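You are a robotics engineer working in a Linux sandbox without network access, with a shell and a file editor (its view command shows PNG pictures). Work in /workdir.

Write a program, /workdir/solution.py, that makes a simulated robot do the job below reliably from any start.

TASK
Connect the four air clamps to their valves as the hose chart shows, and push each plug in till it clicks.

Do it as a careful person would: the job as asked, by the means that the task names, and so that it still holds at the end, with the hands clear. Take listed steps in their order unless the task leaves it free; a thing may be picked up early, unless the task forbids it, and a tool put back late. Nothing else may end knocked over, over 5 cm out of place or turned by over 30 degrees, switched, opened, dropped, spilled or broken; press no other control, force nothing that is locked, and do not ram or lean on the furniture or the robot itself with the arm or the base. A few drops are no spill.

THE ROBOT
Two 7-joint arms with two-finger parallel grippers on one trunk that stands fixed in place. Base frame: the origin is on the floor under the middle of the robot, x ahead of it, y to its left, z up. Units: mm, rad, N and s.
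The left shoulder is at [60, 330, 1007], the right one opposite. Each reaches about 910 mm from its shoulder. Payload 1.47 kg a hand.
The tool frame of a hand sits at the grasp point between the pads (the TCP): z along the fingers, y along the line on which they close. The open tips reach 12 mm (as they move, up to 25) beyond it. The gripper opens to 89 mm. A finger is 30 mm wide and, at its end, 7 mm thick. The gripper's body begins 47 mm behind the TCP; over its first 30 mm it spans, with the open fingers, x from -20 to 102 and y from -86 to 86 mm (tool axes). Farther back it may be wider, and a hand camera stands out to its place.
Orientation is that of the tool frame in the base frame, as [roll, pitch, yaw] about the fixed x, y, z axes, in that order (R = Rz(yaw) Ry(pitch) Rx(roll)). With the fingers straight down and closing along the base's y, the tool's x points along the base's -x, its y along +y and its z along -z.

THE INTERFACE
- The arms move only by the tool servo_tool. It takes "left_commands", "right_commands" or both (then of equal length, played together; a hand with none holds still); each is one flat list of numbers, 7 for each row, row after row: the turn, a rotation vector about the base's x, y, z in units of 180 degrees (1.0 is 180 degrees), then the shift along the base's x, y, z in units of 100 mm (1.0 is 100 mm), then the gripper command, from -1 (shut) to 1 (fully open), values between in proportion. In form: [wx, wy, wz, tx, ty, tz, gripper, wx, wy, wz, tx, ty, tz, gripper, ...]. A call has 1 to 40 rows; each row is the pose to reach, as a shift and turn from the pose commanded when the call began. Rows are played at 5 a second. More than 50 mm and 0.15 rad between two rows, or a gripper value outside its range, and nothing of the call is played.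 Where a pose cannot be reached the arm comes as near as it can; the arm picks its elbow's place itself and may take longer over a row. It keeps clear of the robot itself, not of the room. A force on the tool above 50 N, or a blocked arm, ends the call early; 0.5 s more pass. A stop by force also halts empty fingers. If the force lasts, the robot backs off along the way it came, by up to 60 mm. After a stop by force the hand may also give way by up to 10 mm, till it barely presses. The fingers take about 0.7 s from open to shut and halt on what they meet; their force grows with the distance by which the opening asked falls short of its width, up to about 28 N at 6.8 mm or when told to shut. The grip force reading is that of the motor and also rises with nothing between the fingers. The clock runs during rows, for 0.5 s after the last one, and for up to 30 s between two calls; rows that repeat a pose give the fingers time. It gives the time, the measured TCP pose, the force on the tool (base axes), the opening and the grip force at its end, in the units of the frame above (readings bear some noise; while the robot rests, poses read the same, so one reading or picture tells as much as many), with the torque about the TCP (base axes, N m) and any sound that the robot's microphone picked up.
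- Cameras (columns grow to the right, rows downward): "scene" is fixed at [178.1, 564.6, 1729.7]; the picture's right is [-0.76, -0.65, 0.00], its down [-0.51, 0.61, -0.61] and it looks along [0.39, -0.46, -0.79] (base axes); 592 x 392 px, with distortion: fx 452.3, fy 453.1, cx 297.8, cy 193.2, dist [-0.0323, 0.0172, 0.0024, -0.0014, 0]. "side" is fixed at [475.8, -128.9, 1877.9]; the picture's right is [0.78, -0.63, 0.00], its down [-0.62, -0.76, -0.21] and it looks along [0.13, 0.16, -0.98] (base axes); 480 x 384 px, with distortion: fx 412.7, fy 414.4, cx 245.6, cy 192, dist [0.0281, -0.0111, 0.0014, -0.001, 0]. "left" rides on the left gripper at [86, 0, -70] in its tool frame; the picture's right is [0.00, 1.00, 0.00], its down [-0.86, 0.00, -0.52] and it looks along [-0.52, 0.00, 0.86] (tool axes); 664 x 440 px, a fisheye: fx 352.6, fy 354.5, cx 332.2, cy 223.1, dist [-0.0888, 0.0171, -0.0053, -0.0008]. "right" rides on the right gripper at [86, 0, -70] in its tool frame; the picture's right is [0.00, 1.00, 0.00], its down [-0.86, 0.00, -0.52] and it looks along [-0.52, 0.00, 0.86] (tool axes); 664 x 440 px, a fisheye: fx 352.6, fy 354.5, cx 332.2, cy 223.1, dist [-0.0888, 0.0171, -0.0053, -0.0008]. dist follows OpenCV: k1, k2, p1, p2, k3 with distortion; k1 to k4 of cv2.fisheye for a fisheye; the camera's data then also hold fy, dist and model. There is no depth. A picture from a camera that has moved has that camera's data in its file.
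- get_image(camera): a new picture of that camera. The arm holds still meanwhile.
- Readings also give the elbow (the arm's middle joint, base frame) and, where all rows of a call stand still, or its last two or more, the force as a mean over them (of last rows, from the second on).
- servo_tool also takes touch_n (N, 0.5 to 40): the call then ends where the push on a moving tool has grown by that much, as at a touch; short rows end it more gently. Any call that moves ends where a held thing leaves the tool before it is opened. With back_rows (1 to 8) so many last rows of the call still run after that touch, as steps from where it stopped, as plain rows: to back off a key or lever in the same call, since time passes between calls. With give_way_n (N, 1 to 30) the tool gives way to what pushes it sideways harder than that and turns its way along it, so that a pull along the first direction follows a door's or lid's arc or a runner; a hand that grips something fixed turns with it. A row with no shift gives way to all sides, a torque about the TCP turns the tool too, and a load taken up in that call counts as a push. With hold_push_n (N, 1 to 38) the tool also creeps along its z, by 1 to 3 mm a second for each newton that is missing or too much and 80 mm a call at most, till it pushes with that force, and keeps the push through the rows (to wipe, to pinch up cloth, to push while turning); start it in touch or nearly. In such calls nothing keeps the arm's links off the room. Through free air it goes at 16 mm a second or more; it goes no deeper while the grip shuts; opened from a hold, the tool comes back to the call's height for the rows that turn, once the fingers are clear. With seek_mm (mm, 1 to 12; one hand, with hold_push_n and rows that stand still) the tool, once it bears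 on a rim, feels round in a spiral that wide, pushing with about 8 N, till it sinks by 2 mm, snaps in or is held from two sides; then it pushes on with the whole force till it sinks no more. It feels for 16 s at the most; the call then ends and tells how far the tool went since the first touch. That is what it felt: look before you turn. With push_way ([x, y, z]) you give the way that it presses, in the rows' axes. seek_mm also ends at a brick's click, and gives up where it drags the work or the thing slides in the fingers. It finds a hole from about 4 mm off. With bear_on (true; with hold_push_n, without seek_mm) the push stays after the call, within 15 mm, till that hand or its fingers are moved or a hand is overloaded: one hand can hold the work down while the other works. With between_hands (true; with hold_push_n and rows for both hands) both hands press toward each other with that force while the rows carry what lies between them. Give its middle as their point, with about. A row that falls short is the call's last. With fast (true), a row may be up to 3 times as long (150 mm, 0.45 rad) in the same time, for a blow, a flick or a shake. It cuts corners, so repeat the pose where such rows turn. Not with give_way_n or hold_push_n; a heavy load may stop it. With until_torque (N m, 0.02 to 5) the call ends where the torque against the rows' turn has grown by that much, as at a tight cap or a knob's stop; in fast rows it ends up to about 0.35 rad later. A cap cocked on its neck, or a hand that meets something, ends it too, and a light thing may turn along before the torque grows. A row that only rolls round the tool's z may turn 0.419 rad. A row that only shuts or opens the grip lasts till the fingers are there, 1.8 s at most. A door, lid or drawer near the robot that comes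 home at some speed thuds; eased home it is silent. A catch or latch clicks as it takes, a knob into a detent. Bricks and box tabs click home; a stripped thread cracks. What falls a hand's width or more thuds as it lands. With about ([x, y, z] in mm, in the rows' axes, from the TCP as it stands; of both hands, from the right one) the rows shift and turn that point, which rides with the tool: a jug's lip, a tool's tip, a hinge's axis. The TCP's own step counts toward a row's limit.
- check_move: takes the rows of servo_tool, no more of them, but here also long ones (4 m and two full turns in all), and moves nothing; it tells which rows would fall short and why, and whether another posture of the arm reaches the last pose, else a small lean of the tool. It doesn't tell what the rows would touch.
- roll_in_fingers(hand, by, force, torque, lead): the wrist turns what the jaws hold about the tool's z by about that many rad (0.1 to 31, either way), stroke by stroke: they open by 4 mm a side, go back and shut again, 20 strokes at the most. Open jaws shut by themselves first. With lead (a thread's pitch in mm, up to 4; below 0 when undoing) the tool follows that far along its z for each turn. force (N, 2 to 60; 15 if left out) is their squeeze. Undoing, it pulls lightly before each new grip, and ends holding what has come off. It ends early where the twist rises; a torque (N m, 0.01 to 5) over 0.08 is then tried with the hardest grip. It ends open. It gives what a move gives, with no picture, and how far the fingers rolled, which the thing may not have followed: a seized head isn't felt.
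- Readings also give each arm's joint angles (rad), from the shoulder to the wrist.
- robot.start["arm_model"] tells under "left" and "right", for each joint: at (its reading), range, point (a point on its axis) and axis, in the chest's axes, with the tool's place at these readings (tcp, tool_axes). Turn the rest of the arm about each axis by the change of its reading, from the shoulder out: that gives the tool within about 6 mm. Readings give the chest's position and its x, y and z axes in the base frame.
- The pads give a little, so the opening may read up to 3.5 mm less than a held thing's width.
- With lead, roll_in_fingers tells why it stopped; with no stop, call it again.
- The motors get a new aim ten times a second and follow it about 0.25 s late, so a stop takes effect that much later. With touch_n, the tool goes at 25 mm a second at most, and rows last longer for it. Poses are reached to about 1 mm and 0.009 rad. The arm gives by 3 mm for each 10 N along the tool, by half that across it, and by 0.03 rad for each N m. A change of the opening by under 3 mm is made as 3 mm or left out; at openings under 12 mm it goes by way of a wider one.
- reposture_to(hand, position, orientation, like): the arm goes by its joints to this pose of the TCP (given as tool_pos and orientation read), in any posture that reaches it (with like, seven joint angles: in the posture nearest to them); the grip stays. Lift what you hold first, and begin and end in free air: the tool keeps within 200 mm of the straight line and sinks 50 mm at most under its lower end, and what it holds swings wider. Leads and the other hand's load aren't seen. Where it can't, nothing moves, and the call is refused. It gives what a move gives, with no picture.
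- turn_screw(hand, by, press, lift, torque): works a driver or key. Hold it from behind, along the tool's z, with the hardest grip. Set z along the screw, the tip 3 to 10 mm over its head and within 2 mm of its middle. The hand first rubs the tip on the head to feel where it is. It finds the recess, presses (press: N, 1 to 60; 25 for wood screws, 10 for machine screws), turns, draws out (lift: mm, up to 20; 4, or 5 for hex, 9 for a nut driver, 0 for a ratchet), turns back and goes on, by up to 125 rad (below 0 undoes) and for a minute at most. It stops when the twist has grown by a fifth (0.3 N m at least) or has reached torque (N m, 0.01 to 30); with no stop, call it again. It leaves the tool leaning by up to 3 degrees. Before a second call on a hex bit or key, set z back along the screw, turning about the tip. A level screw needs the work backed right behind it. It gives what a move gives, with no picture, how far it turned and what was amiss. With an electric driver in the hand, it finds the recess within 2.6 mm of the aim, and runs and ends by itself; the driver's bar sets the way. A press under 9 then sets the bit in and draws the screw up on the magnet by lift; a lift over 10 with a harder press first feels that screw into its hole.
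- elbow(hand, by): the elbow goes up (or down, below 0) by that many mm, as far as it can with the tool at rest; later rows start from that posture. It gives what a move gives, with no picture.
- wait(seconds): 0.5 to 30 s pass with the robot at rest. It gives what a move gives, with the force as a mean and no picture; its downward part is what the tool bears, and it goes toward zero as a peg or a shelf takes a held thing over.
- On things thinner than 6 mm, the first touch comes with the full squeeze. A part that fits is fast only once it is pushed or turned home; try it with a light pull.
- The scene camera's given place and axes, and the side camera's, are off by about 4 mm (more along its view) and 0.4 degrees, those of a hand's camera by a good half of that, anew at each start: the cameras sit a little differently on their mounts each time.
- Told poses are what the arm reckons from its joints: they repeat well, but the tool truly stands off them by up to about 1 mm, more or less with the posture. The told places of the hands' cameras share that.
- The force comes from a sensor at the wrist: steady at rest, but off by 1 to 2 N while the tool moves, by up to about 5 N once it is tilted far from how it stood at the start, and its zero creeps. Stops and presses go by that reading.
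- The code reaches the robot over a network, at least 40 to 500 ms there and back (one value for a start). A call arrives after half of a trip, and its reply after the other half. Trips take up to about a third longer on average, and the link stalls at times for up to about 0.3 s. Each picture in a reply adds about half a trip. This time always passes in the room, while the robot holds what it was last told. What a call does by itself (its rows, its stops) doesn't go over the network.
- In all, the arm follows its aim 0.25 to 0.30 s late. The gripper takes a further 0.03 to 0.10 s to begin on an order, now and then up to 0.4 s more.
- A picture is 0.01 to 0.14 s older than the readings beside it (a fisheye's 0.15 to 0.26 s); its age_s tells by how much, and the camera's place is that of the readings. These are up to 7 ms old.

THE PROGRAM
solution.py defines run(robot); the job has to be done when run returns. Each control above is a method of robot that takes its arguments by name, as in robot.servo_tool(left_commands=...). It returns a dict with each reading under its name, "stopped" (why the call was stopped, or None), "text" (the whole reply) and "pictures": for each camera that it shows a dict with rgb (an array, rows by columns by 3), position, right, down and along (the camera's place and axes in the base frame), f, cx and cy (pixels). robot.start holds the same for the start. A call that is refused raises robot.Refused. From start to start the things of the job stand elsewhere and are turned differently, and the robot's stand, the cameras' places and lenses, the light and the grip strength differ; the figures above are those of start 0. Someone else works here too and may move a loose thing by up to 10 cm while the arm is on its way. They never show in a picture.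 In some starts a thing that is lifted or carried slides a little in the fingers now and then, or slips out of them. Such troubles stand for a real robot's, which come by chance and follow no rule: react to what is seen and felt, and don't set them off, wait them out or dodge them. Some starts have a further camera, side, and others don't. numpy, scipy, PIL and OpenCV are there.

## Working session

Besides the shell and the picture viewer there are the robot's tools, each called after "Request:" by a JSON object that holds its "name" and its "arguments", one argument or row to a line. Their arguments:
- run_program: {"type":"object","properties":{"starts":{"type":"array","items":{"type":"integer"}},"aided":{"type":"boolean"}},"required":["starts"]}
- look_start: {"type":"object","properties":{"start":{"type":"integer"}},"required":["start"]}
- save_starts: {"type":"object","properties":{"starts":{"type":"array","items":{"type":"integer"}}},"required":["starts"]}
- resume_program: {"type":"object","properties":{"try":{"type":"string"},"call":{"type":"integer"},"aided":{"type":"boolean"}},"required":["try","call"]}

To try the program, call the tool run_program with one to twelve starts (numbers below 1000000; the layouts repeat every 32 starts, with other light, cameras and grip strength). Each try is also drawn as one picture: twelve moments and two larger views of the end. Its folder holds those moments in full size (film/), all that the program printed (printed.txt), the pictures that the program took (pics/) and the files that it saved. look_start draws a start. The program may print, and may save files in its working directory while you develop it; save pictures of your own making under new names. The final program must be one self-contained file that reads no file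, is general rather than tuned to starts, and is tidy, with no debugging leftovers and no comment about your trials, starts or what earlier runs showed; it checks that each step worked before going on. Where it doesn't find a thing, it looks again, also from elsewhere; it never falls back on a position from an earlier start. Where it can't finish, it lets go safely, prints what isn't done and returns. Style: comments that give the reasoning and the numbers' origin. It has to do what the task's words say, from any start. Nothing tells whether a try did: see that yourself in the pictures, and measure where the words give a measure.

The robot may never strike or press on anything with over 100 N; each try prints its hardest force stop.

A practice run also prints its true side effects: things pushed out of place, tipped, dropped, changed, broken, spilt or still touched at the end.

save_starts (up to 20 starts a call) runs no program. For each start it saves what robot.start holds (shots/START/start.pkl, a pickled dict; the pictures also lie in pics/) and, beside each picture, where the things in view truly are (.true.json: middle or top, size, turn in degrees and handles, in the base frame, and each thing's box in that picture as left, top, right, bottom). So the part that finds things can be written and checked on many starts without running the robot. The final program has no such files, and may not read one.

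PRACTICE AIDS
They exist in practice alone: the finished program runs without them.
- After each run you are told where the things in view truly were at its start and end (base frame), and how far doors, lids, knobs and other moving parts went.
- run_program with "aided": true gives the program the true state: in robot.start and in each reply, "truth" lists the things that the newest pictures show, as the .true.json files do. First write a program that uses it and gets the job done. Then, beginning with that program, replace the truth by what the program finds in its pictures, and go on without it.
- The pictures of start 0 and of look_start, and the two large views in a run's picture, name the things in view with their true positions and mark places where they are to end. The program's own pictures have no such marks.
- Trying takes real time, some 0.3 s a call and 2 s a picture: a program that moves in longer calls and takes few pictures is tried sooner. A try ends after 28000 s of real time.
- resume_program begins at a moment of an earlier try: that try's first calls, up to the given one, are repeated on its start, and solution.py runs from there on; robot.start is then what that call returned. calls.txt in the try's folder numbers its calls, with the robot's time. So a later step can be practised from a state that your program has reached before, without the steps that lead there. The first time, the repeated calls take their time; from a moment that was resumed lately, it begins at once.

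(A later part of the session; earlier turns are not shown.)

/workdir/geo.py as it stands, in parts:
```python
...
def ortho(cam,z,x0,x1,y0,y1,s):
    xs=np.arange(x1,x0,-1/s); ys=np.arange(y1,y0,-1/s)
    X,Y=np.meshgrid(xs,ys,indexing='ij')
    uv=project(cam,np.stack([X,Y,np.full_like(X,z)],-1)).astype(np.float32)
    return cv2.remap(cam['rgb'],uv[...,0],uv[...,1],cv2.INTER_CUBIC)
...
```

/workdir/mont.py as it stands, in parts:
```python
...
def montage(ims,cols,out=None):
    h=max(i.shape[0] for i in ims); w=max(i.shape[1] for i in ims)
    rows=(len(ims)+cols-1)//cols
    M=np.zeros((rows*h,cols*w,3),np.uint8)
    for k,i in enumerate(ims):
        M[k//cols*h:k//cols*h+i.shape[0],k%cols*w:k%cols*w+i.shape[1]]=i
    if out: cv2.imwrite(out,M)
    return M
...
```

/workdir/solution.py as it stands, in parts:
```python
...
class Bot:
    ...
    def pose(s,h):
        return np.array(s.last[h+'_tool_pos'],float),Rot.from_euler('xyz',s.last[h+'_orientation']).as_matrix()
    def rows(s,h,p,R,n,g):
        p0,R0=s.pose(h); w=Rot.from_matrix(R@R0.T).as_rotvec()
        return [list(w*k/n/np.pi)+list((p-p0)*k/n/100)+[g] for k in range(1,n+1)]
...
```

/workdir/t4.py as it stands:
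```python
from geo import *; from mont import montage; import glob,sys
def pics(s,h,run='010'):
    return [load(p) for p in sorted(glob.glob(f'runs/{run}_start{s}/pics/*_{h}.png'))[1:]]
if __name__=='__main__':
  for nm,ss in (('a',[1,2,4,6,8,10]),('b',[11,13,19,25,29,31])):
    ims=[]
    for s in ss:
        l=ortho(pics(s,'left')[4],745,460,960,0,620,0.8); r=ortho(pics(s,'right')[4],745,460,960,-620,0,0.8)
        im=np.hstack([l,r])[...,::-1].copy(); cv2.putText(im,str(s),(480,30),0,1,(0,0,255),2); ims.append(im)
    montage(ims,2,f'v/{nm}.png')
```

View /workdir/v/a.png

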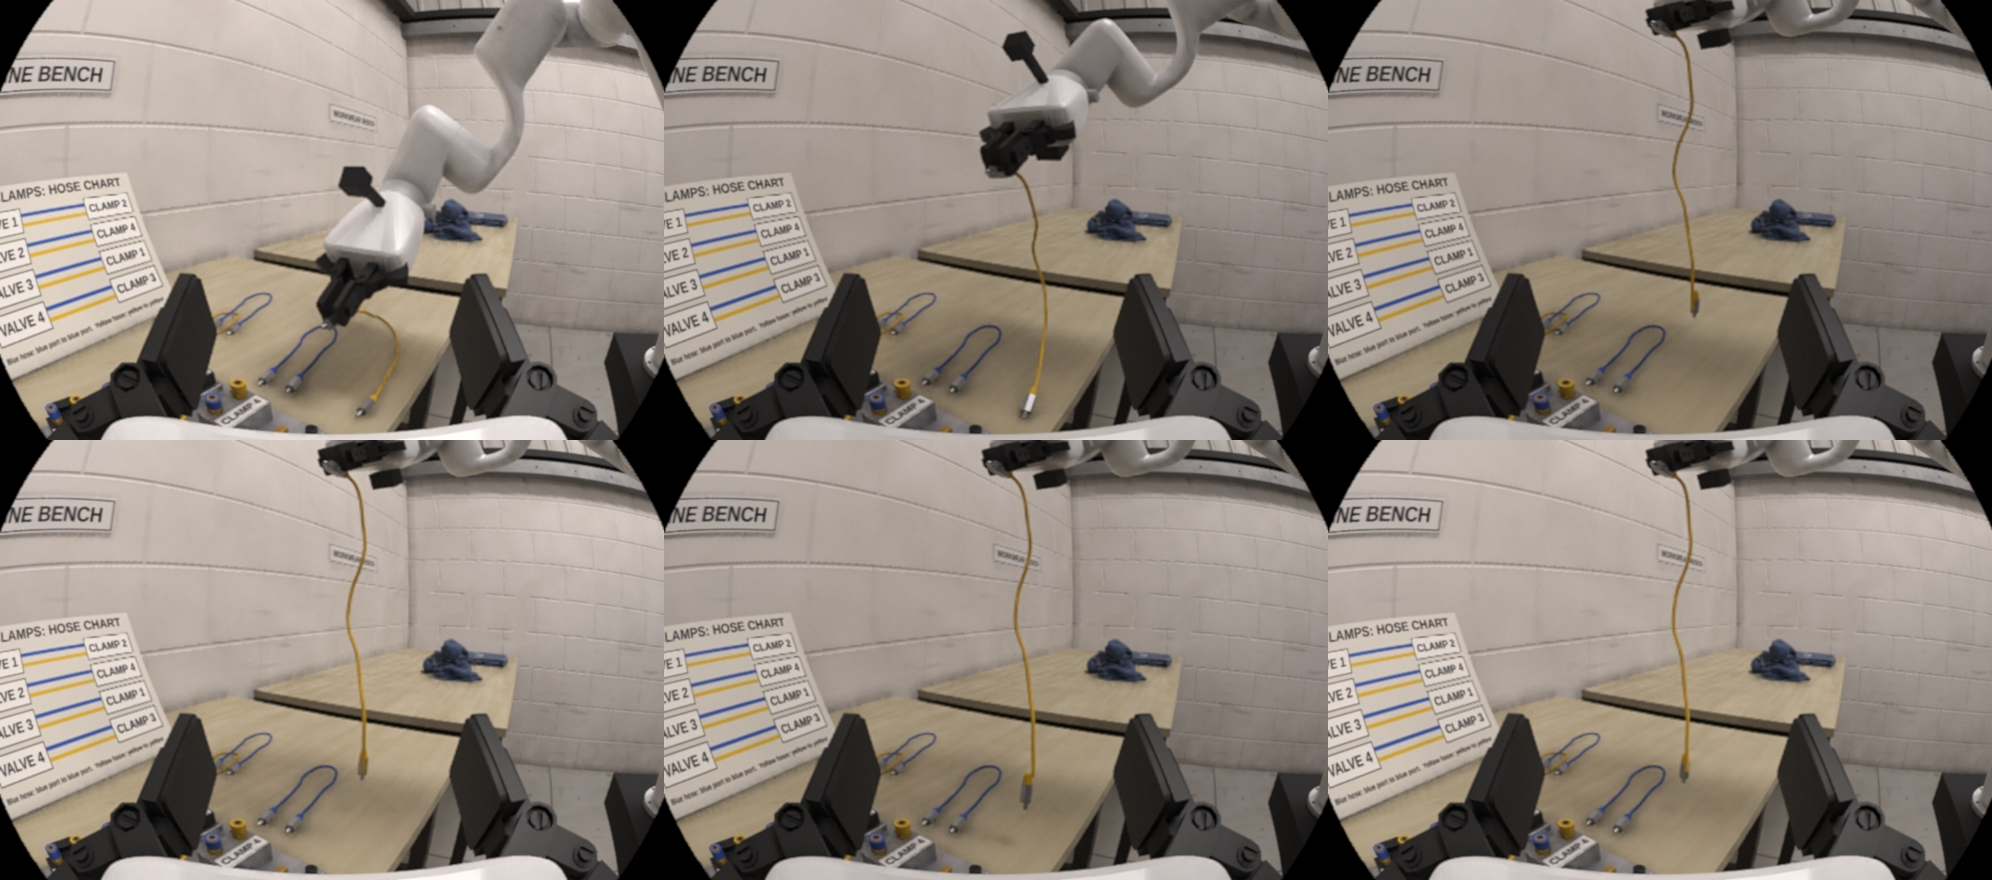

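```bash
mkdir -p /workdir/src && cd /workdir && cat > src/a_geo.py <<'E'
import itertools

import cv2
import numpy as np
from scipy.optimize import least_squares, linear_sum_assignment
from scipy.spatial.transform import Rotation

UP = np.array([0.0, 0.0, 1.0])
COLOURS = ("blue", "yellow")


def unit(v):
    v = np.asarray(v, float)
    return v / np.linalg.norm(v)


def heading(angle):
    return np.array([np.cos(angle), np.sin(angle), 0.0])


def azimuth(v):
    return np.arctan2(v[1], v[0])


def wrap(angle):
    return (angle + np.pi) % (2 * np.pi) - np.pi


def turn(rotvec):
    return Rotation.from_rotvec(rotvec).as_matrix()


def turn_between(a, b):
    """The rotation vector that takes orientation a to orientation b."""
    return Rotation.from_matrix(b @ a.T).as_rotvec()


def frame(z, x):
    """Tool axes with the given z and with x as near to the given one as can be."""
    z = unit(z)
    x = unit(x - z * np.dot(x, z))
    return np.stack([x, np.cross(z, x), z], 1)


def ramp(value, low, high):
    return np.clip((value - low) / (high - low), 0, 1)


def lookup(image, uv):
    """Bilinear samples of an image at columns and rows uv, zero outside it."""
    flat = uv.reshape(-1, 2).astype(np.float32)
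    count = len(flat)
    # cv2.remap takes no side over 32767, so the list is folded into rows.
    flat = np.pad(flat, ((0, -count % 256), (0, 0))).reshape(-1, 256, 2)
    values = cv2.remap(image, flat, None, cv2.INTER_LINEAR)
    return values.reshape((-1,) + image.shape[2:])[:count].reshape(uv.shape[:-1] + image.shape[2:])


class View:
    """A picture of a hand's fisheye camera, with the camera's pose."""

    def __init__(self, picture, mount=np.zeros(6)):
        self.picture = picture
        self.rgb = np.asarray(picture["rgb"], np.float32)
        self.grey = self.rgb.mean(2)
        self.remount(mount)

    def remount(self, mount):
        """Corrects the told pose by a turn and a shift in the camera's own axes."""
        axes = np.array([self.picture[k] for k in ("right", "down", "along")], float).T
        self.pos = np.array(self.picture["position"], float) + axes @ mount[3:]
        self.axes = axes @ turn(mount[:3])

    def project(self, points):
        d = (points - self.pos) @ self.axes
        r = np.hypot(d[..., 0], d[..., 1]) + 1e-9
        t = np.minimum(np.arctan2(r, d[..., 2]), 1.5)
        k, t2 = self.picture["dist"], t * t
        scale = t * (1 + t2 * (k[0] + t2 * (k[1] + t2 * (k[2] + t2 * k[3])))) / r
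        return np.stack([self.picture["f"] * d[..., 0] * scale + self.picture["cx"],
                         self.picture["fy"] * d[..., 1] * scale + self.picture["cy"]], -1)

    def sample(self, image, points):
        return lookup(image, self.project(points))


class Grid:
    """A level raster in the base frame; rows run along x and columns along y."""

    def __init__(self, x, y, z, step=1.0):
        self.origin, self.step = np.array([x[0], y[0]], float), step
        xs, ys = np.meshgrid(np.arange(*x, step), np.arange(*y, step), indexing="ij")
        self.points = np.stack([xs, ys, np.full_like(xs, z)], -1)

    def sample(self, image, points):
        return lookup(image, ((points[..., :2] - self.origin) / self.step)[..., ::-1])
E
cat > src/b_plate.py <<'E'


# ---------------------------------------------------------------- the plate

# The fixture, measured from pictures (mm): two rows of four blocks, each block
# with a blue port on the left and a yellow one on the right.
ROW_X = {"clamp": -45.0, "valve": 45.0}
BLOCK_PITCH, PORT_PITCH = 80.0, 36.0
PORTS = [(row, block, colour) for row in ROW_X for block in range(4) for colour in COLOURS]
PORT_LAYOUT = np.array([[ROW_X[row], (1.5 - block) * BLOCK_PITCH + (0.5 - COLOURS.index(colour)) * PORT_PITCH, 0]
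                        for row, block, colour in PORTS])
PORT_HEIGHT = 53.0          # a collar's top over the bench
BENCH_GUESS = 740.0         # a usual bench height; only the first search uses it
SPOKES = np.array([heading(a) for a in np.arange(12) * np.pi / 6])


class Plate:
    """The fixture's pose: x, y, z of the middle between the ports' mouths, and yaw."""

    def __init__(self, pose):
        self.centre, self.axes = np.array(pose[:3]), turn(UP * pose[3])
        self.bench = pose[2] - PORT_HEIGHT
        self.mouths = self.centre + PORT_LAYOUT @ self.axes.T

    def mouth(self, port):
        return self.mouths[PORTS.index(port)]

    def local(self, points):
        return (points - self.centre) @ self.axes


def hole_scores(view, points):
    """How much each point looks like an open port's middle, 0 to 1.

    The hole is a dark disc of 2.8 mm radius in a brass ring, and has to be
    darker than that ring nearly all round, which print and shadows are not.
    """
    middle = view.sample(view.grey, points[..., None, :] + 1.2 * SPOKES[::3]).mean(-1)
    ring = view.sample(view.grey, points[..., None, :] + 4.3 * SPOKES)
    ring = np.sort(ring, -1)[..., 1]
    return np.clip((ring - middle) / (ring + 15), 0, 1)


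def warmth(rgb):
    """Red against blue, -1 (blue) to 1 (yellow); shadow and light hardly change it."""
    return (rgb[..., 0] - rgb[..., 2]) / (rgb[..., 0] + rgb[..., 2] + 10)


def search_plate(view):
    """A rough pose of the plate from one picture, or None."""
    grid = Grid((400, 1000), (-450, 450), BENCH_GUESS + PORT_HEIGHT, 1.5)
    holes = hole_scores(view, grid.points)
    collars = view.sample(warmth(view.rgb), grid.points[..., None, :] + 6.3 * SPOKES[::2]).mean(-1)
    # Spreading the peaks by 6 mm allows for the camera's error and the guessed height.
    maps = {colour: cv2.dilate((holes * ramp(sign * collars, 0.05, 0.25)).astype(np.float32), np.ones((9, 9)))
            for colour, sign in zip(COLOURS, (-1, 1))}
    best = (0, None)
    for yaw in np.radians(np.arange(-30, 31, 1.5)):
        votes = sum(np.roll(maps[port[2]], -np.rint(offset[:2] / grid.step).astype(int), (0, 1))
                    for port, offset in zip(PORTS, PORT_LAYOUT @ turn(UP * yaw).T))
        votes = cv2.blur(votes, (5, 5))
        peak = np.unravel_index(votes.argmax(), votes.shape)
        best = max(best, (votes[peak], (*grid.points[peak], yaw)), key=lambda b: b[0])
    # An open port scores about 0.5, so this asks for half of the sixteen.
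    return np.array(best[1]) if best[0] > 4 else None


def spot_holes(view, plate, reach):
    """Indices and pixels of the open ports that show within reach (mm) of their place."""
    patch = Grid((-reach, reach + 0.1), (-reach, reach + 0.1), 0, 0.5).points.reshape(-1, 3)
    disc = Grid((-4, 4.1), (-4, 4.1), 0, 0.25).points.reshape(-1, 3)
    disc = disc[np.linalg.norm(disc, axis=1) <= 4]
    indices, pixels = [], []
    for index, mouth in enumerate(plate.mouths):
        scores = hole_scores(view, mouth + patch)
        if scores.max() < 0.25:
            continue
        middle = mouth + patch[scores.argmax()]
        for _ in range(3):
            grey = view.sample(view.grey, middle + disc)
            dark = np.maximum((grey.min() + np.percentile(grey, 75)) / 2 - grey, 0) + 1e-6
            middle = middle + dark @ disc / dark.sum()
        indices.append(index)
        pixels.append(view.project(middle))
    return indices, np.reshape(pixels, (-1, 2))


def fit_plate(views, pose):
    """Fits the plate's pose and the camera's mounting error to the ports in several views.

    Returns the plate, the mount and how many holes agree with them.
    """
    # The mount's spread is the robot's stated one: about 0.25 degrees and 2 mm.
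    spread = np.array([0.004] * 3 + [2.0] * 3)
    x = np.r_[pose, np.zeros(6)]
    for reach in (9, 3):
        seen = [spot_holes(view, Plate(x), reach) for view in views]

        def errors(x):
            mouths, parts = Plate(x).mouths, []
            for view, (indices, pixels) in zip(views, seen):
                view.remount(x[4:])
                parts.append((view.project(mouths[indices]) - pixels).ravel())
            return np.r_[np.concatenate(parts), x[4:] / spread]

        x = least_squares(errors, x, loss="soft_l1", x_scale=np.r_[1, 1, 1, 0.004, spread]).x
        misses = np.linalg.norm(errors(x)[:-6].reshape(-1, 2), axis=1)
    return Plate(x), x[4:], int((misses < 2).sum())
E
cat > build.sh <<'E'
#!/bin/bash
# build.sh [debug file]: lib.py = the sources; solution.py = the sources (+ a debug tail)
cd /workdir; cat src/?_*.py > lib.py; cat lib.py $@ > solution.py
E
chmod +x build.sh; cat src/?_*.py > lib.py
cat > t6.py <<'E'
from lib import *; from t4 import pics; import time
np.set_printoptions(precision=2,suppress=True,linewidth=170)
for s in [1,2,4,6,8,10,11,13,19,25,29,31]:
  for h in ('right','left'):
    V=[View(p) for p in pics(s,h)[:4]]
    t=time.time(); p=search_plate(V[0]); t1=time.time()
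    if p is None: print(s,h,None); continue
    pl,m,n=fit_plate(V,p)
    res=[]
    for v in V:
        i,px=spot_holes(v,pl,3); e=v.project(pl.mouths[i])-px; res.append((len(i),*np.round(e.mean(0),1).tolist(),round(float(e.std(0).mean()),2)))
    print(s,h[0],pl.centre,'%.2f'%np.degrees(azimuth(pl.axes[:,0])),np.degrees(m[:3]),m[3:],n,res,'%.1f %.1f'%(t1-t,time.time()-t1))
E
python3 t6.py
```

```text
1 r [668.91 -69.38 794.46] 0.30 [-0.39  0.   -0.05] [ 0.29 -1.48 -1.94] 44 [(15, -0.1, -0.4, 0.7), (15, 0.5, 0.5, 1.01), (14, -0.2, 0.0, 1.28), (14, -0.2, 0.4, 1.26)] 0.7 0.2
1 l [667.72 -71.34 794.7 ] -0.63 [-0.86 -0.    0.22] [ 1.33 -2.9  -2.92] 52 [(16, 0.2, -0.3, 0.66), (16, -0.3, 0.3, 0.85), (14, 0.3, 0.1, 0.97), (14, -0.1, 0.1, 1.26)] 0.4 0.2
2 r [668.89 -70.94 794.39] 0.11 [-1.    0.04 -0.08] [-2.04 -2.02 -0.33] 38 [(15, -0.0, -0.3, 0.7), (14, 0.1, 0.6, 0.96), (14, 0.3, -0.1, 1.27), (14, -0.2, 0.5, 1.28)] 0.6 0.2
2 l [668.07 -71.02 794.08] -0.50 [-0.46 -0.02  0.42] [ 1.17  0.29 -1.59] 50 [(15, 0.2, -0.4, 0.7), (16, -0.2, 0.5, 0.84), (14, 0.1, 0.1, 0.97), (14, -0.0, 0.2, 1.28)] 0.7 0.2
4 r [669.22 -20.61 794.36] 0.20 [-0.92  0.27 -0.23] [-0.85 -1.19 -2.48] 53 [(15, 0.0, -0.3, 0.69), (16, 0.2, 0.6, 1.0), (16, -0.1, 0.0, 1.15), (15, -0.1, 0.0, 1.28)] 0.4 0.3
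4 l [668.03 -19.78 795.52] -0.51 [-0.48 -0.16  0.27] [ 0.96 -1.29 -3.19] 49 [(15, 0.0, -0.4, 0.71), (16, -0.1, 0.6, 0.9), (16, -0.2, -0.0, 1.07), (15, -0.0, 0.2, 1.28)] 0.7 0.2
6 r [667.97  30.37 793.57] 0.22 [-0.58  0.21 -0.43] [ 1.16 -3.63  2.53] 51 [(16, -0.1, -0.3, 0.73), (16, 0.1, 0.6, 0.97), (16, 0.0, -0.1, 1.03), (15, 0.1, 0.3, 1.24)] 0.6 0.3
6 l [667.78  28.75 794.74] -0.19 [-0.77  0.12  0.22] [ 2.82 -1.59 -2.84] 50 [(15, 0.2, -0.4, 0.72), (16, -0.4, 0.4, 1.0), (16, 0.1, 0.0, 1.19), (14, 0.0, 0.4, 1.27)] 0.7 0.2
8 r [668.73  31.2  794.06] 0.56 [-0.58  0.22 -0.49] [ 0.26 -0.66  0.99] 49 [(15, -0.0, -0.3, 0.67), (16, 0.0, 0.6, 0.91), (16, 0.3, -0.1, 0.97), (15, 0.1, 0.4, 1.25)] 0.5 0.3
8 l [667.88  29.76 794.84] -0.24 [-0.52 -0.16  0.18] [-1.71 -2.73 -2.48] 42 [(15, 0.1, -0.5, 0.74), (16, -0.4, 0.6, 0.98), (16, 0.4, 0.1, 1.26), (14, 0.0, 0.3, 1.23)] 0.4 0.2
10 r [668.68  29.43 794.04] 0.51 [-0.47  0.31 -0.4 ] [-2.16 -2.03 -1.8 ] 54 [(15, 0.1, -0.2, 0.69), (16, -0.0, 0.5, 0.89), (16, 0.2, -0.0, 0.98), (15, -0.0, 0.2, 1.24)] 0.5 0.2
10 l [668.75  28.89 795.22] -0.28 [-0.43 -0.17  0.21] [ 0.07 -1.57 -5.09] 46 [(15, 0.1, -0.5, 0.72), (16, -0.3, 0.6, 0.99), (15, 0.2, 0.1, 1.16), (14, 0.0, 0.5, 1.22)] 0.4 0.3
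11 r [ 667.91 -119.68  794.38] -0.03 [-0.8   0.26 -0.08] [ 2.67 -3.45 -4.39] 43 [(15, 0.1, -0.1, 0.67), (13, 0.2, 0.4, 0.9), (12, -0.1, -0.1, 1.35), (14, -0.2, 0.3, 1.27)] 0.6 0.2
11 l [ 667.38 -122.22  793.29] -0.56 [-0.59 -0.02  0.59] [ 0.05 -0.15 -1.51] 54 [(15, 0.2, -0.2, 0.68), (16, -0.2, 0.3, 0.79), (11, 0.1, 0.1, 0.73), (15, 0.1, 0.0, 1.25)] 0.4 0.3
13 r [667.94 -21.41 794.07] 0.22 [-0.81 -0.2  -0.13] [-0.55 -3.34 -3.75] 48 [(16, -0.2, -0.3, 0.7), (16, 0.4, 0.4, 1.04), (16, -0.1, 0.1, 1.18), (15, -0.2, 0.1, 1.27)] 0.6 0.2
13 l [668.92 -21.96 794.92] -0.32 [-0.65 -0.01  0.23] [-0.07 -3.01  3.11] 52 [(16, 0.3, -0.3, 0.72), (16, -0.3, 0.5, 0.96), (16, 0.3, -0.0, 1.12), (14, -0.2, 0.4, 1.36)] 0.5 0.2
19 r [667.35 -19.17 795.15] 0.15 [-0.96  0.14 -0.63] [ 2.79 -0.55 -3.12] 50 [(15, 0.0, -0.4, 0.71), (16, 0.2, 0.6, 1.0), (16, -0.2, 0.0, 1.17), (14, -0.0, 0.2, 1.11)] 0.5 0.2
19 l [667.75 -21.29 795.04] -0.37 [-0.74  0.09  0.27] [ 0.24 -2.49 -1.43] 52 [(16, 0.2, -0.2, 0.69), (16, -0.3, 0.4, 0.96), (16, -0.1, 0.0, 1.11), (14, -0.1, 0.4, 1.27)] 0.7 0.2
25 r [668.51 -19.55 794.4 ] 0.27 [-0.74  0.16 -0.46] [-2.54 -1.53 -5.77] 46 [(15, 0.2, -0.3, 0.71), (16, 0.1, 0.6, 0.98), (16, -0.3, 0.0, 1.15), (15, -0.1, 0.2, 1.23)] 0.6 0.2
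25 l [667.56 -20.56 794.65] -0.37 [-0.45  0.14  0.2 ] [-0.14 -1.63 -3.06] 51 [(15, 0.3, -0.4, 0.71), (16, -0.4, 0.5, 0.96), (16, 0.1, 0.1, 1.07), (14, 0.0, 0.3, 1.23)] 0.7 0.2
29 r [668.02  30.3  793.4 ] 0.37 [-0.78 -0.11 -0.84] [ 0.39 -1.92 -1.42] 57 [(16, -0.2, -0.2, 0.7), (16, 0.2, 0.4, 0.94), (16, 0.1, 0.0, 0.97), (15, 0.0, 0.2, 1.2)] 0.5 0.2
29 l [669.71  29.93 795.96] -0.30 [-0.39  0.09  0.07] [-1.12 -2.81 -1.54] 46 [(15, 0.3, -0.2, 0.69), (16, -0.4, 0.3, 0.99), (16, -0.2, 0.0, 1.24), (14, 0.1, 0.6, 1.27)] 0.5 0.2
31 r [668.46  32.02 792.92] 0.60 [-0.43  0.29 -0.92] [-2.   -2.97 -2.17] 59 [(15, 0.0, -0.3, 0.66), (16, -0.0, 0.5, 0.86), (16, 0.2, -0.0, 0.97), (15, 0.1, 0.2, 1.22)] 0.6 0.2
31 l [667.99  29.41 795.54] -0.21 [-0.59  0.02  0.18] [ 1.14 -2.35  6.82] 47 [(16, 0.2, -0.3, 0.75), (16, -0.4, 0.6, 1.07), (16, 0.2, -0.1, 1.27), (14, -0.1, 0.6, 1.31)] 0.4 0.2
```

```bash
cd /workdir && cat > t7.py <<'E'
import lib
from lib import *; from t4 import pics; import time
np.set_printoptions(precision=2,suppress=True,linewidth=170)
L=[]
for s in [1,4,6,13,19,29]:
  for h in ('right','left'):
    V=[View(p) for p in pics(s,h)[:4]]
    pl,m,n=fit_plate(V,search_plate(V[0]))
    seen=[spot_holes(v,pl,4) for v in V]
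    def err(x):
        P=x[6:].reshape(16,3); o=[]
        for v,(i,px) in zip(V,seen):
            v.remount(x[:6]); o.append((v.project(P[i])-px).ravel())
        return np.r_[np.concatenate(o),x[:6]/([.004]*3+[2]*3)*0.3]
    r=least_squares(err,np.r_[m,pl.mouths.ravel()],loss='soft_l1',f_scale=.3); P=r.x[6:].reshape(16,3)
    print(s,h,P.mean(0),np.degrees(r.x[:3]),r.x[3:6],r.fun[:-6].std()); L.append(P-P.mean(0))
print(np.mean(L,0).T, np.std(L,0).T)
E
python3 t7.py
```

```text
1 right [668.63 -68.96 794.43] [ 0.11 -0.05  0.21] [0.46 1.04 0.54] 0.11960349549475936
1 left [668.85 -70.35 794.9 ] [-0.47  0.09 -0.42] [ 1.06 -0.84 -0.8 ] 0.11174381083350453
4 right [669.03 -20.76 793.95] [-0.45  0.34 -0.03] [-1.31  1.14 -0.74] 0.1402954473591129
4 left [667.95 -19.17 795.17] [-0.06 -0.14  0.08] [ 0.97  0.83 -0.04] 0.14540561377720013
6 right [668.05  29.84 793.14] [-0.13  0.23 -0.19] [ 0.94 -1.33  5.21] 0.0728404512850802
6 left [667.86  28.97 794.25] [-0.27  0.21 -0.22] [ 2.41  0.94 -1.03] 0.13322892066947267
13 right [667.81 -21.77 793.96] [-0.36 -0.3   0.19] [-0.18 -0.99 -1.8 ] 0.1964618404124258
13 left [669.61 -21.8  794.25] [-0.16  0.02 -0.31] [-0.12 -0.63  5.01] 0.1550448772597349
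19 right [667.21 -19.37 794.68] [-0.47  0.1  -0.65] [ 2.86  1.97 -1.98] 0.14179078248484608
19 left [668.21 -21.03 794.8 ] [-0.31  0.19 -0.17] [-0.22 -0.24 -0.  ] 0.15438343316726436
29 right [668.24  29.98 793.45] [-0.35 -0.17 -0.5 ] [ 0.58  0.3  -0.29] 0.09257571777897144
29 left [669.94  30.07 795.65] [ 0.03  0.33 -0.48] [-2.31 -0.58 -0.99] 0.16746979732752387
[[ -43.78  -43.7   -43.61  -43.58  -43.52  -43.45  -43.32  -43.28   43.28   43.37   43.44   43.5    43.57   43.67   43.75   43.68]
 [ 138.17  102.13   58.02   21.98  -22.11  -58.16 -102.29 -138.3   138.07  102.14   58.06   22.03  -22.03  -58.09 -102.07 -137.54]
 [  -0.24   -0.24   -0.09    0.04   -0.01   -0.05   -0.18   -0.09   -0.07   -0.04   -0.01   -0.01    0.01   -0.01    0.04    0.96]] [[0.47 0.38 0.27 0.16 0.11 0.13 0.25 0.36 0.31 0.23 0.13 0.08 0.16 0.24 0.39 0.74]
 [0.33 0.3  0.2  0.2  0.17 0.28 0.38 0.45 0.53 0.43 0.29 0.24 0.16 0.14 0.28 2.26]
 [0.33 0.19 0.22 0.29 0.26 0.31 0.42 0.41 0.36 0.25 0.27 0.24 0.29 0.27 0.34 3.05]]
```

```bash
cd /workdir && sed -i 's/"clamp": -45.0, "valve": 45.0/"clamp": -43.5, "valve": 43.5/' src/b_plate.py && cat src/?_*.py > lib.py && python3 t6.py | cut -c1-95
cat > t5.py <<'E'
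from t4 import *
ims=[]
for s,k,box in ((1,5,(520,620,-380,-260)),(1,4,(690,830,-390,-210)),(31,3,(640,740,-260,-120)),(11,4,(570,750,-450,-290)),(25,4,(470,600,-330,-190)),(13,4,(750,860,-330,-150))):
    c=pics(s,'right')[k]
    ims.append(ortho(c,745.5,*box,3.5)[...,::-1])
montage(ims,3,'v/a.png')
E
python3 t5.py
```

```text
1 r [668.82 -69.42 793.68] 0.24 [ 0.07 -0.02  0.05] [0.32 0.86 0.27] 58 [(15, -0.1, -0.1, 0.08)
1 l [668.2  -70.43 794.6 ] -0.24 [-0.43  0.05 -0.11] [ 1.24 -0.65 -0.38] 60 [(16, 0.0, 0.1, 0.0
2 r [668.73 -71.01 793.66] 0.05 [-0.44 -0.03  0.  ] [-1.73  0.75  1.8 ] 57 [(15, -0.0, 0.1, 0.0
2 l [668.71 -70.09 794.05] -0.04 [-0.05  0.04  0.01] [1.02 2.45 0.93] 59 [(15, 0.0, -0.0, 0.08)
4 r [669.03 -20.82 793.96] 0.04 [-0.39  0.28  0.  ] [-1.05  1.39 -0.38] 62 [(15, 0.1, 0.1, 0.07
4 l [668.1  -19.37 795.23] -0.21 [-0.04 -0.11 -0.01] [ 0.84  0.91 -0.94] 62 [(15, -0.1, -0.0, 0
6 r [668.23  29.74 793.35] -0.17 [-0.08  0.2  -0.03] [ 1.03 -1.09  5.1 ] 63 [(16, 0.1, 0.1, 0.0
6 l [667.81  28.85 794.1 ] 0.05 [-0.26  0.19 -0.  ] [ 2.48  0.95 -0.69] 61 [(15, 0.1, 0.1, 0.08
8 r [669.03  30.54 793.95] 0.14 [-0.1   0.18 -0.04] [0.33 1.82 3.44] 62 [(15, 0.1, 0.1, 0.08), 
8 l [667.93  29.83 794.12] -0.04 [-0.04 -0.08 -0.  ] [-2.04 -0.34 -0.33] 60 [(15, -0.1, -0.1, 0
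10 r [668.84  28.76 794.07] 0.13 [-0.02  0.28 -0.  ] [-2.15  0.31  0.42] 62 [(15, 0.2, 0.1, 0.1
10 l [668.89  28.93 794.39] -0.08 [ 0.03 -0.12  0.02] [-0.12  0.75 -2.81] 60 [(15, -0.1, -0.1, 
11 r [ 667.86 -119.5   793.26] -0.02 [-0.28  0.19 -0.09] [ 2.84 -0.91 -1.85] 54 [(15, 0.1, 0.2,
11 l [ 668.7  -120.07  794.26] 0.15 [-0.2   0.03 -0.04] [0.27 2.03 1.17] 57 [(15, 0.1, 0.1, 0.0
13 r [667.76 -21.67 793.76] 0.10 [-0.26 -0.22  0.06] [-0.58 -0.63 -1.76] 63 [(16, -0.1, 0.1, 0.
13 l [669.24 -21.63 794.18] -0.01 [-0.17  0.02 -0.04] [-0.13 -0.66  5.86] 62 [(16, 0.1, 0.1, 0.
19 r [667.4  -19.47 794.71] -0.18 [-0.41  0.11 -0.18] [ 2.76  2.25 -0.93] 61 [(15, 0.2, 0.1, 0.
19 l [667.99 -20.87 794.71] -0.03 [-0.27  0.16 -0.02] [-0.07 -0.07  0.81] 62 [(16, 0.1, 0.1, 0.
25 r [668.6  -19.76 793.73] 0.05 [-0.24  0.15 -0.12] [-2.64  1.08 -3.49] 61 [(15, 0.3, 0.1, 0.1
25 l [667.8  -20.16 794.2 ] -0.07 [-0.03  0.25 -0.06] [-0.57  0.54 -0.75] 61 [(15, 0.1, -0.0, 0
29 r [668.63  29.57 793.56] -0.30 [-0.29 -0.18 -0.16] [0.59 0.59 0.73] 63 [(16, 0.1, 0.1, 0.13)
29 l [669.76  30.11 795.5 ] -0.06 [ 0.03  0.26 -0.14] [-1.96 -0.58  0.35] 60 [(15, 0.2, 0.1, 0.
31 r [669.09  31.29 793.09] -0.12 [ 0.03  0.23 -0.2 ] [-1.8  -0.59 -0.02] 63 [(15, 0.2, 0.1, 0.
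31 l [668.11  29.45 794.63] 0.02 [-0.09  0.07 -0.02] [0.95 0.08 9.22] 62 [(16, 0.0, 0.1, 0.06),
```

View /workdir/v/a.png

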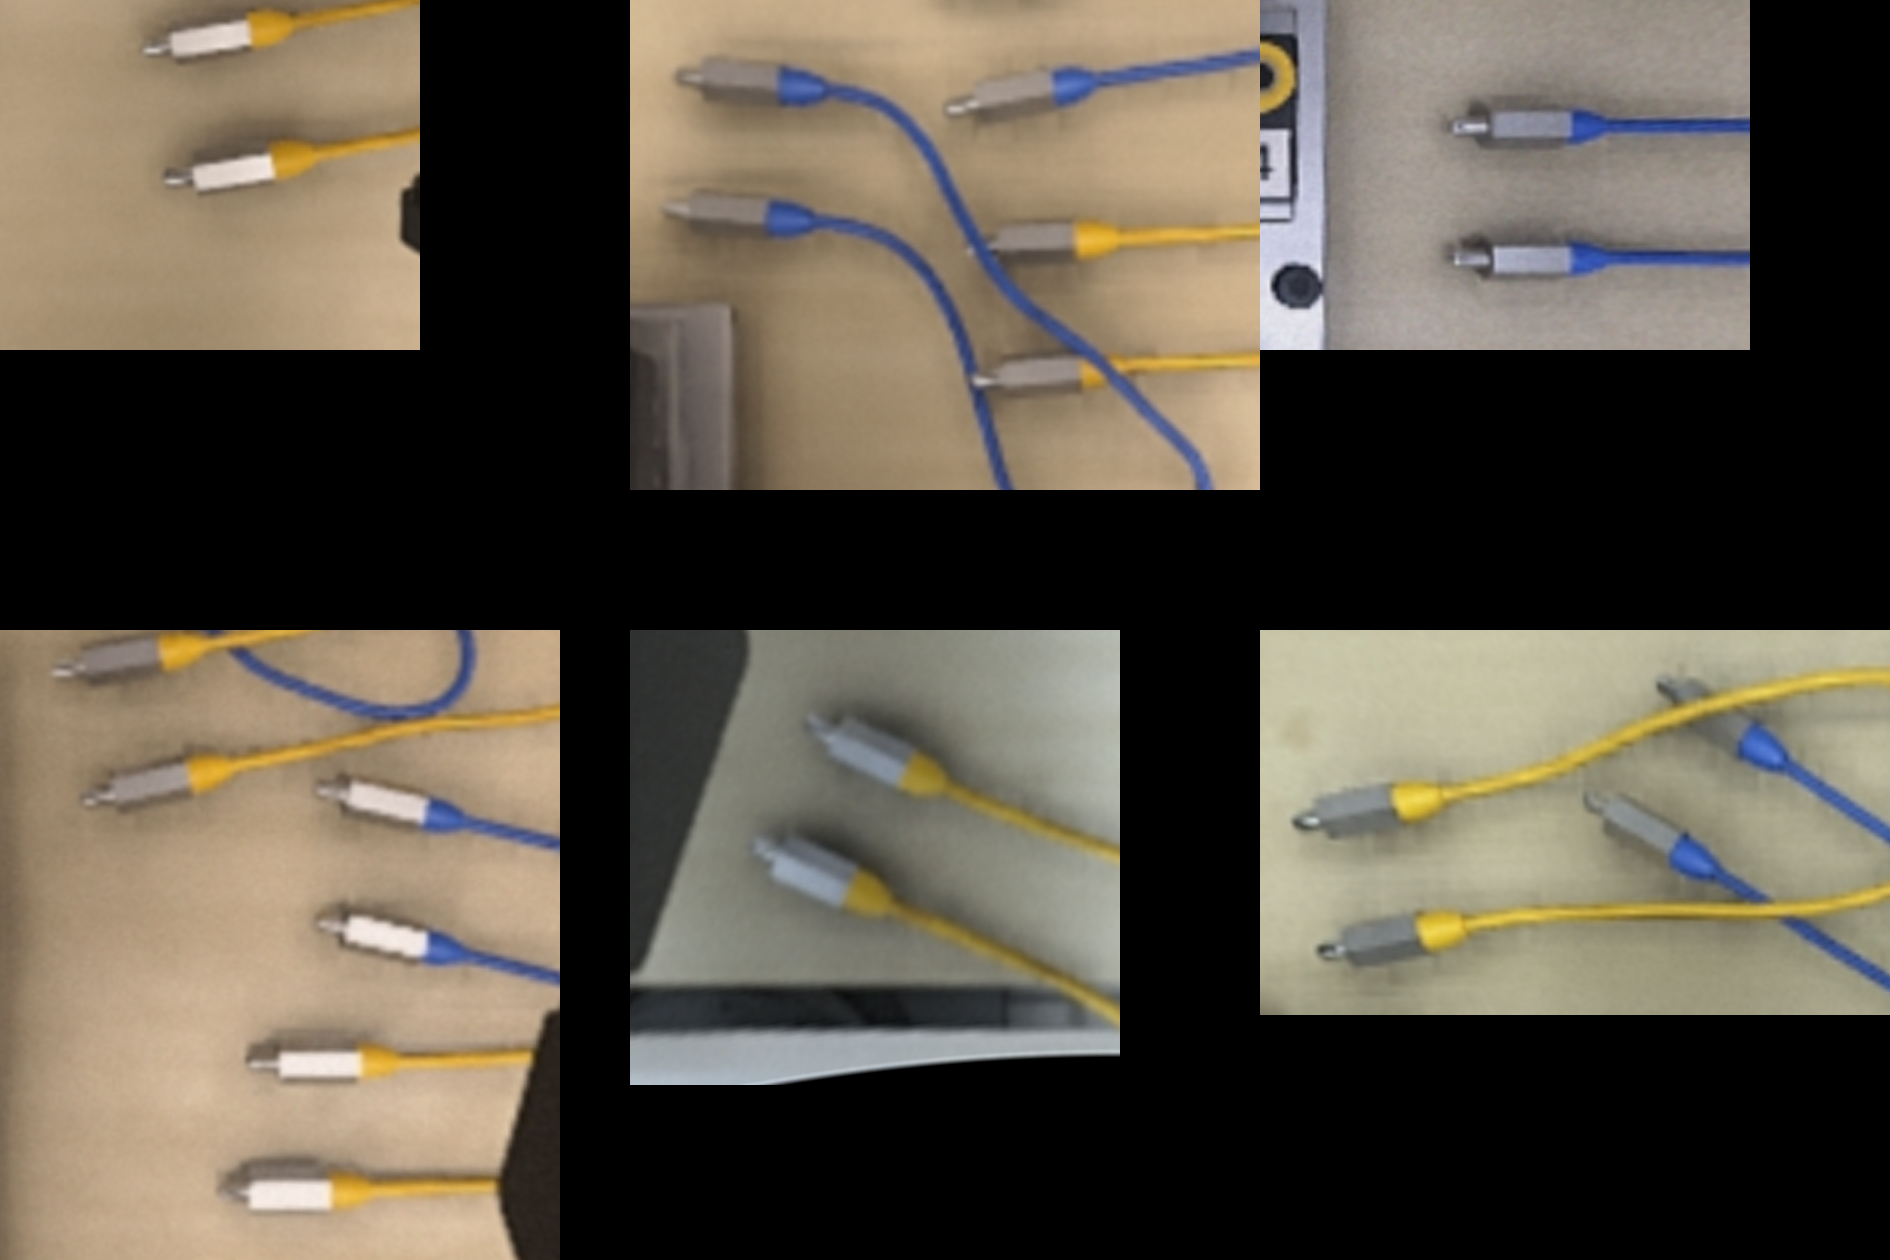

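```bash
cd /workdir && sed -i 's/spread = np.array(\[0.004\] \* 3 + \[2.0\] \* 3)/spread = np.array([0.004, 0.004, 0.004, 2.0, 2.0, 4.0])/; s/about 0.25 degrees and 2 mm\./0.25 degrees and 2 mm, more along the view./' src/b_plate.py && cat src/?_*.py > lib.py && cat > t5.py <<'E'
from t4 import *; from lib import *
ims=[]
for s,h in ((1,'right'),(31,'right'),(11,'left'),(25,'right'),(13,'right'),(29,'left')):
    v=View(pics(s,h)[4]); y=(-500,-100) if h=='right' else (50,450)
    g=Grid((600,900),y,745.5,0.65); rgb=v.sample(v.rgb,g.points); T=np.median(rgb.reshape(-1,3),0)
    c=warmth(rgb*150/T); print(T, np.percentile(c,[5,25,75,95]))
    c2=np.sign(c)*np.sqrt(abs(c)); ims.append(cv2.applyColorMap(np.uint8(np.clip(128+c2*150,0,255)),cv2.COLORMAP_TURBO)[::-1,::-1])
montage(ims,3,'v/a.png')
E
python3 t5.py
```

```text
[191.8125  166.47559 134.9375 ] [-0.12163984 -0.02256165  0.00959488  0.0336249 ]
[150.84912 141.6128  133.23047] [-0.12212135 -0.00891346  0.00667667  0.02377301]
[195.33203 174.      145.95117] [-0.06527007 -0.0078814   0.00826275  0.02851057]
[182.     184.4414 172.375 ] [-0.11808311 -0.01426789  0.00788811  0.02622058]
[187.625   183.96875 158.73438] [-0.1188233  -0.01603086  0.00861131  0.02815517]
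[172.125   151.60547 120.17578] [-0.13078027 -0.01973621  0.00804097  0.14917402]
```

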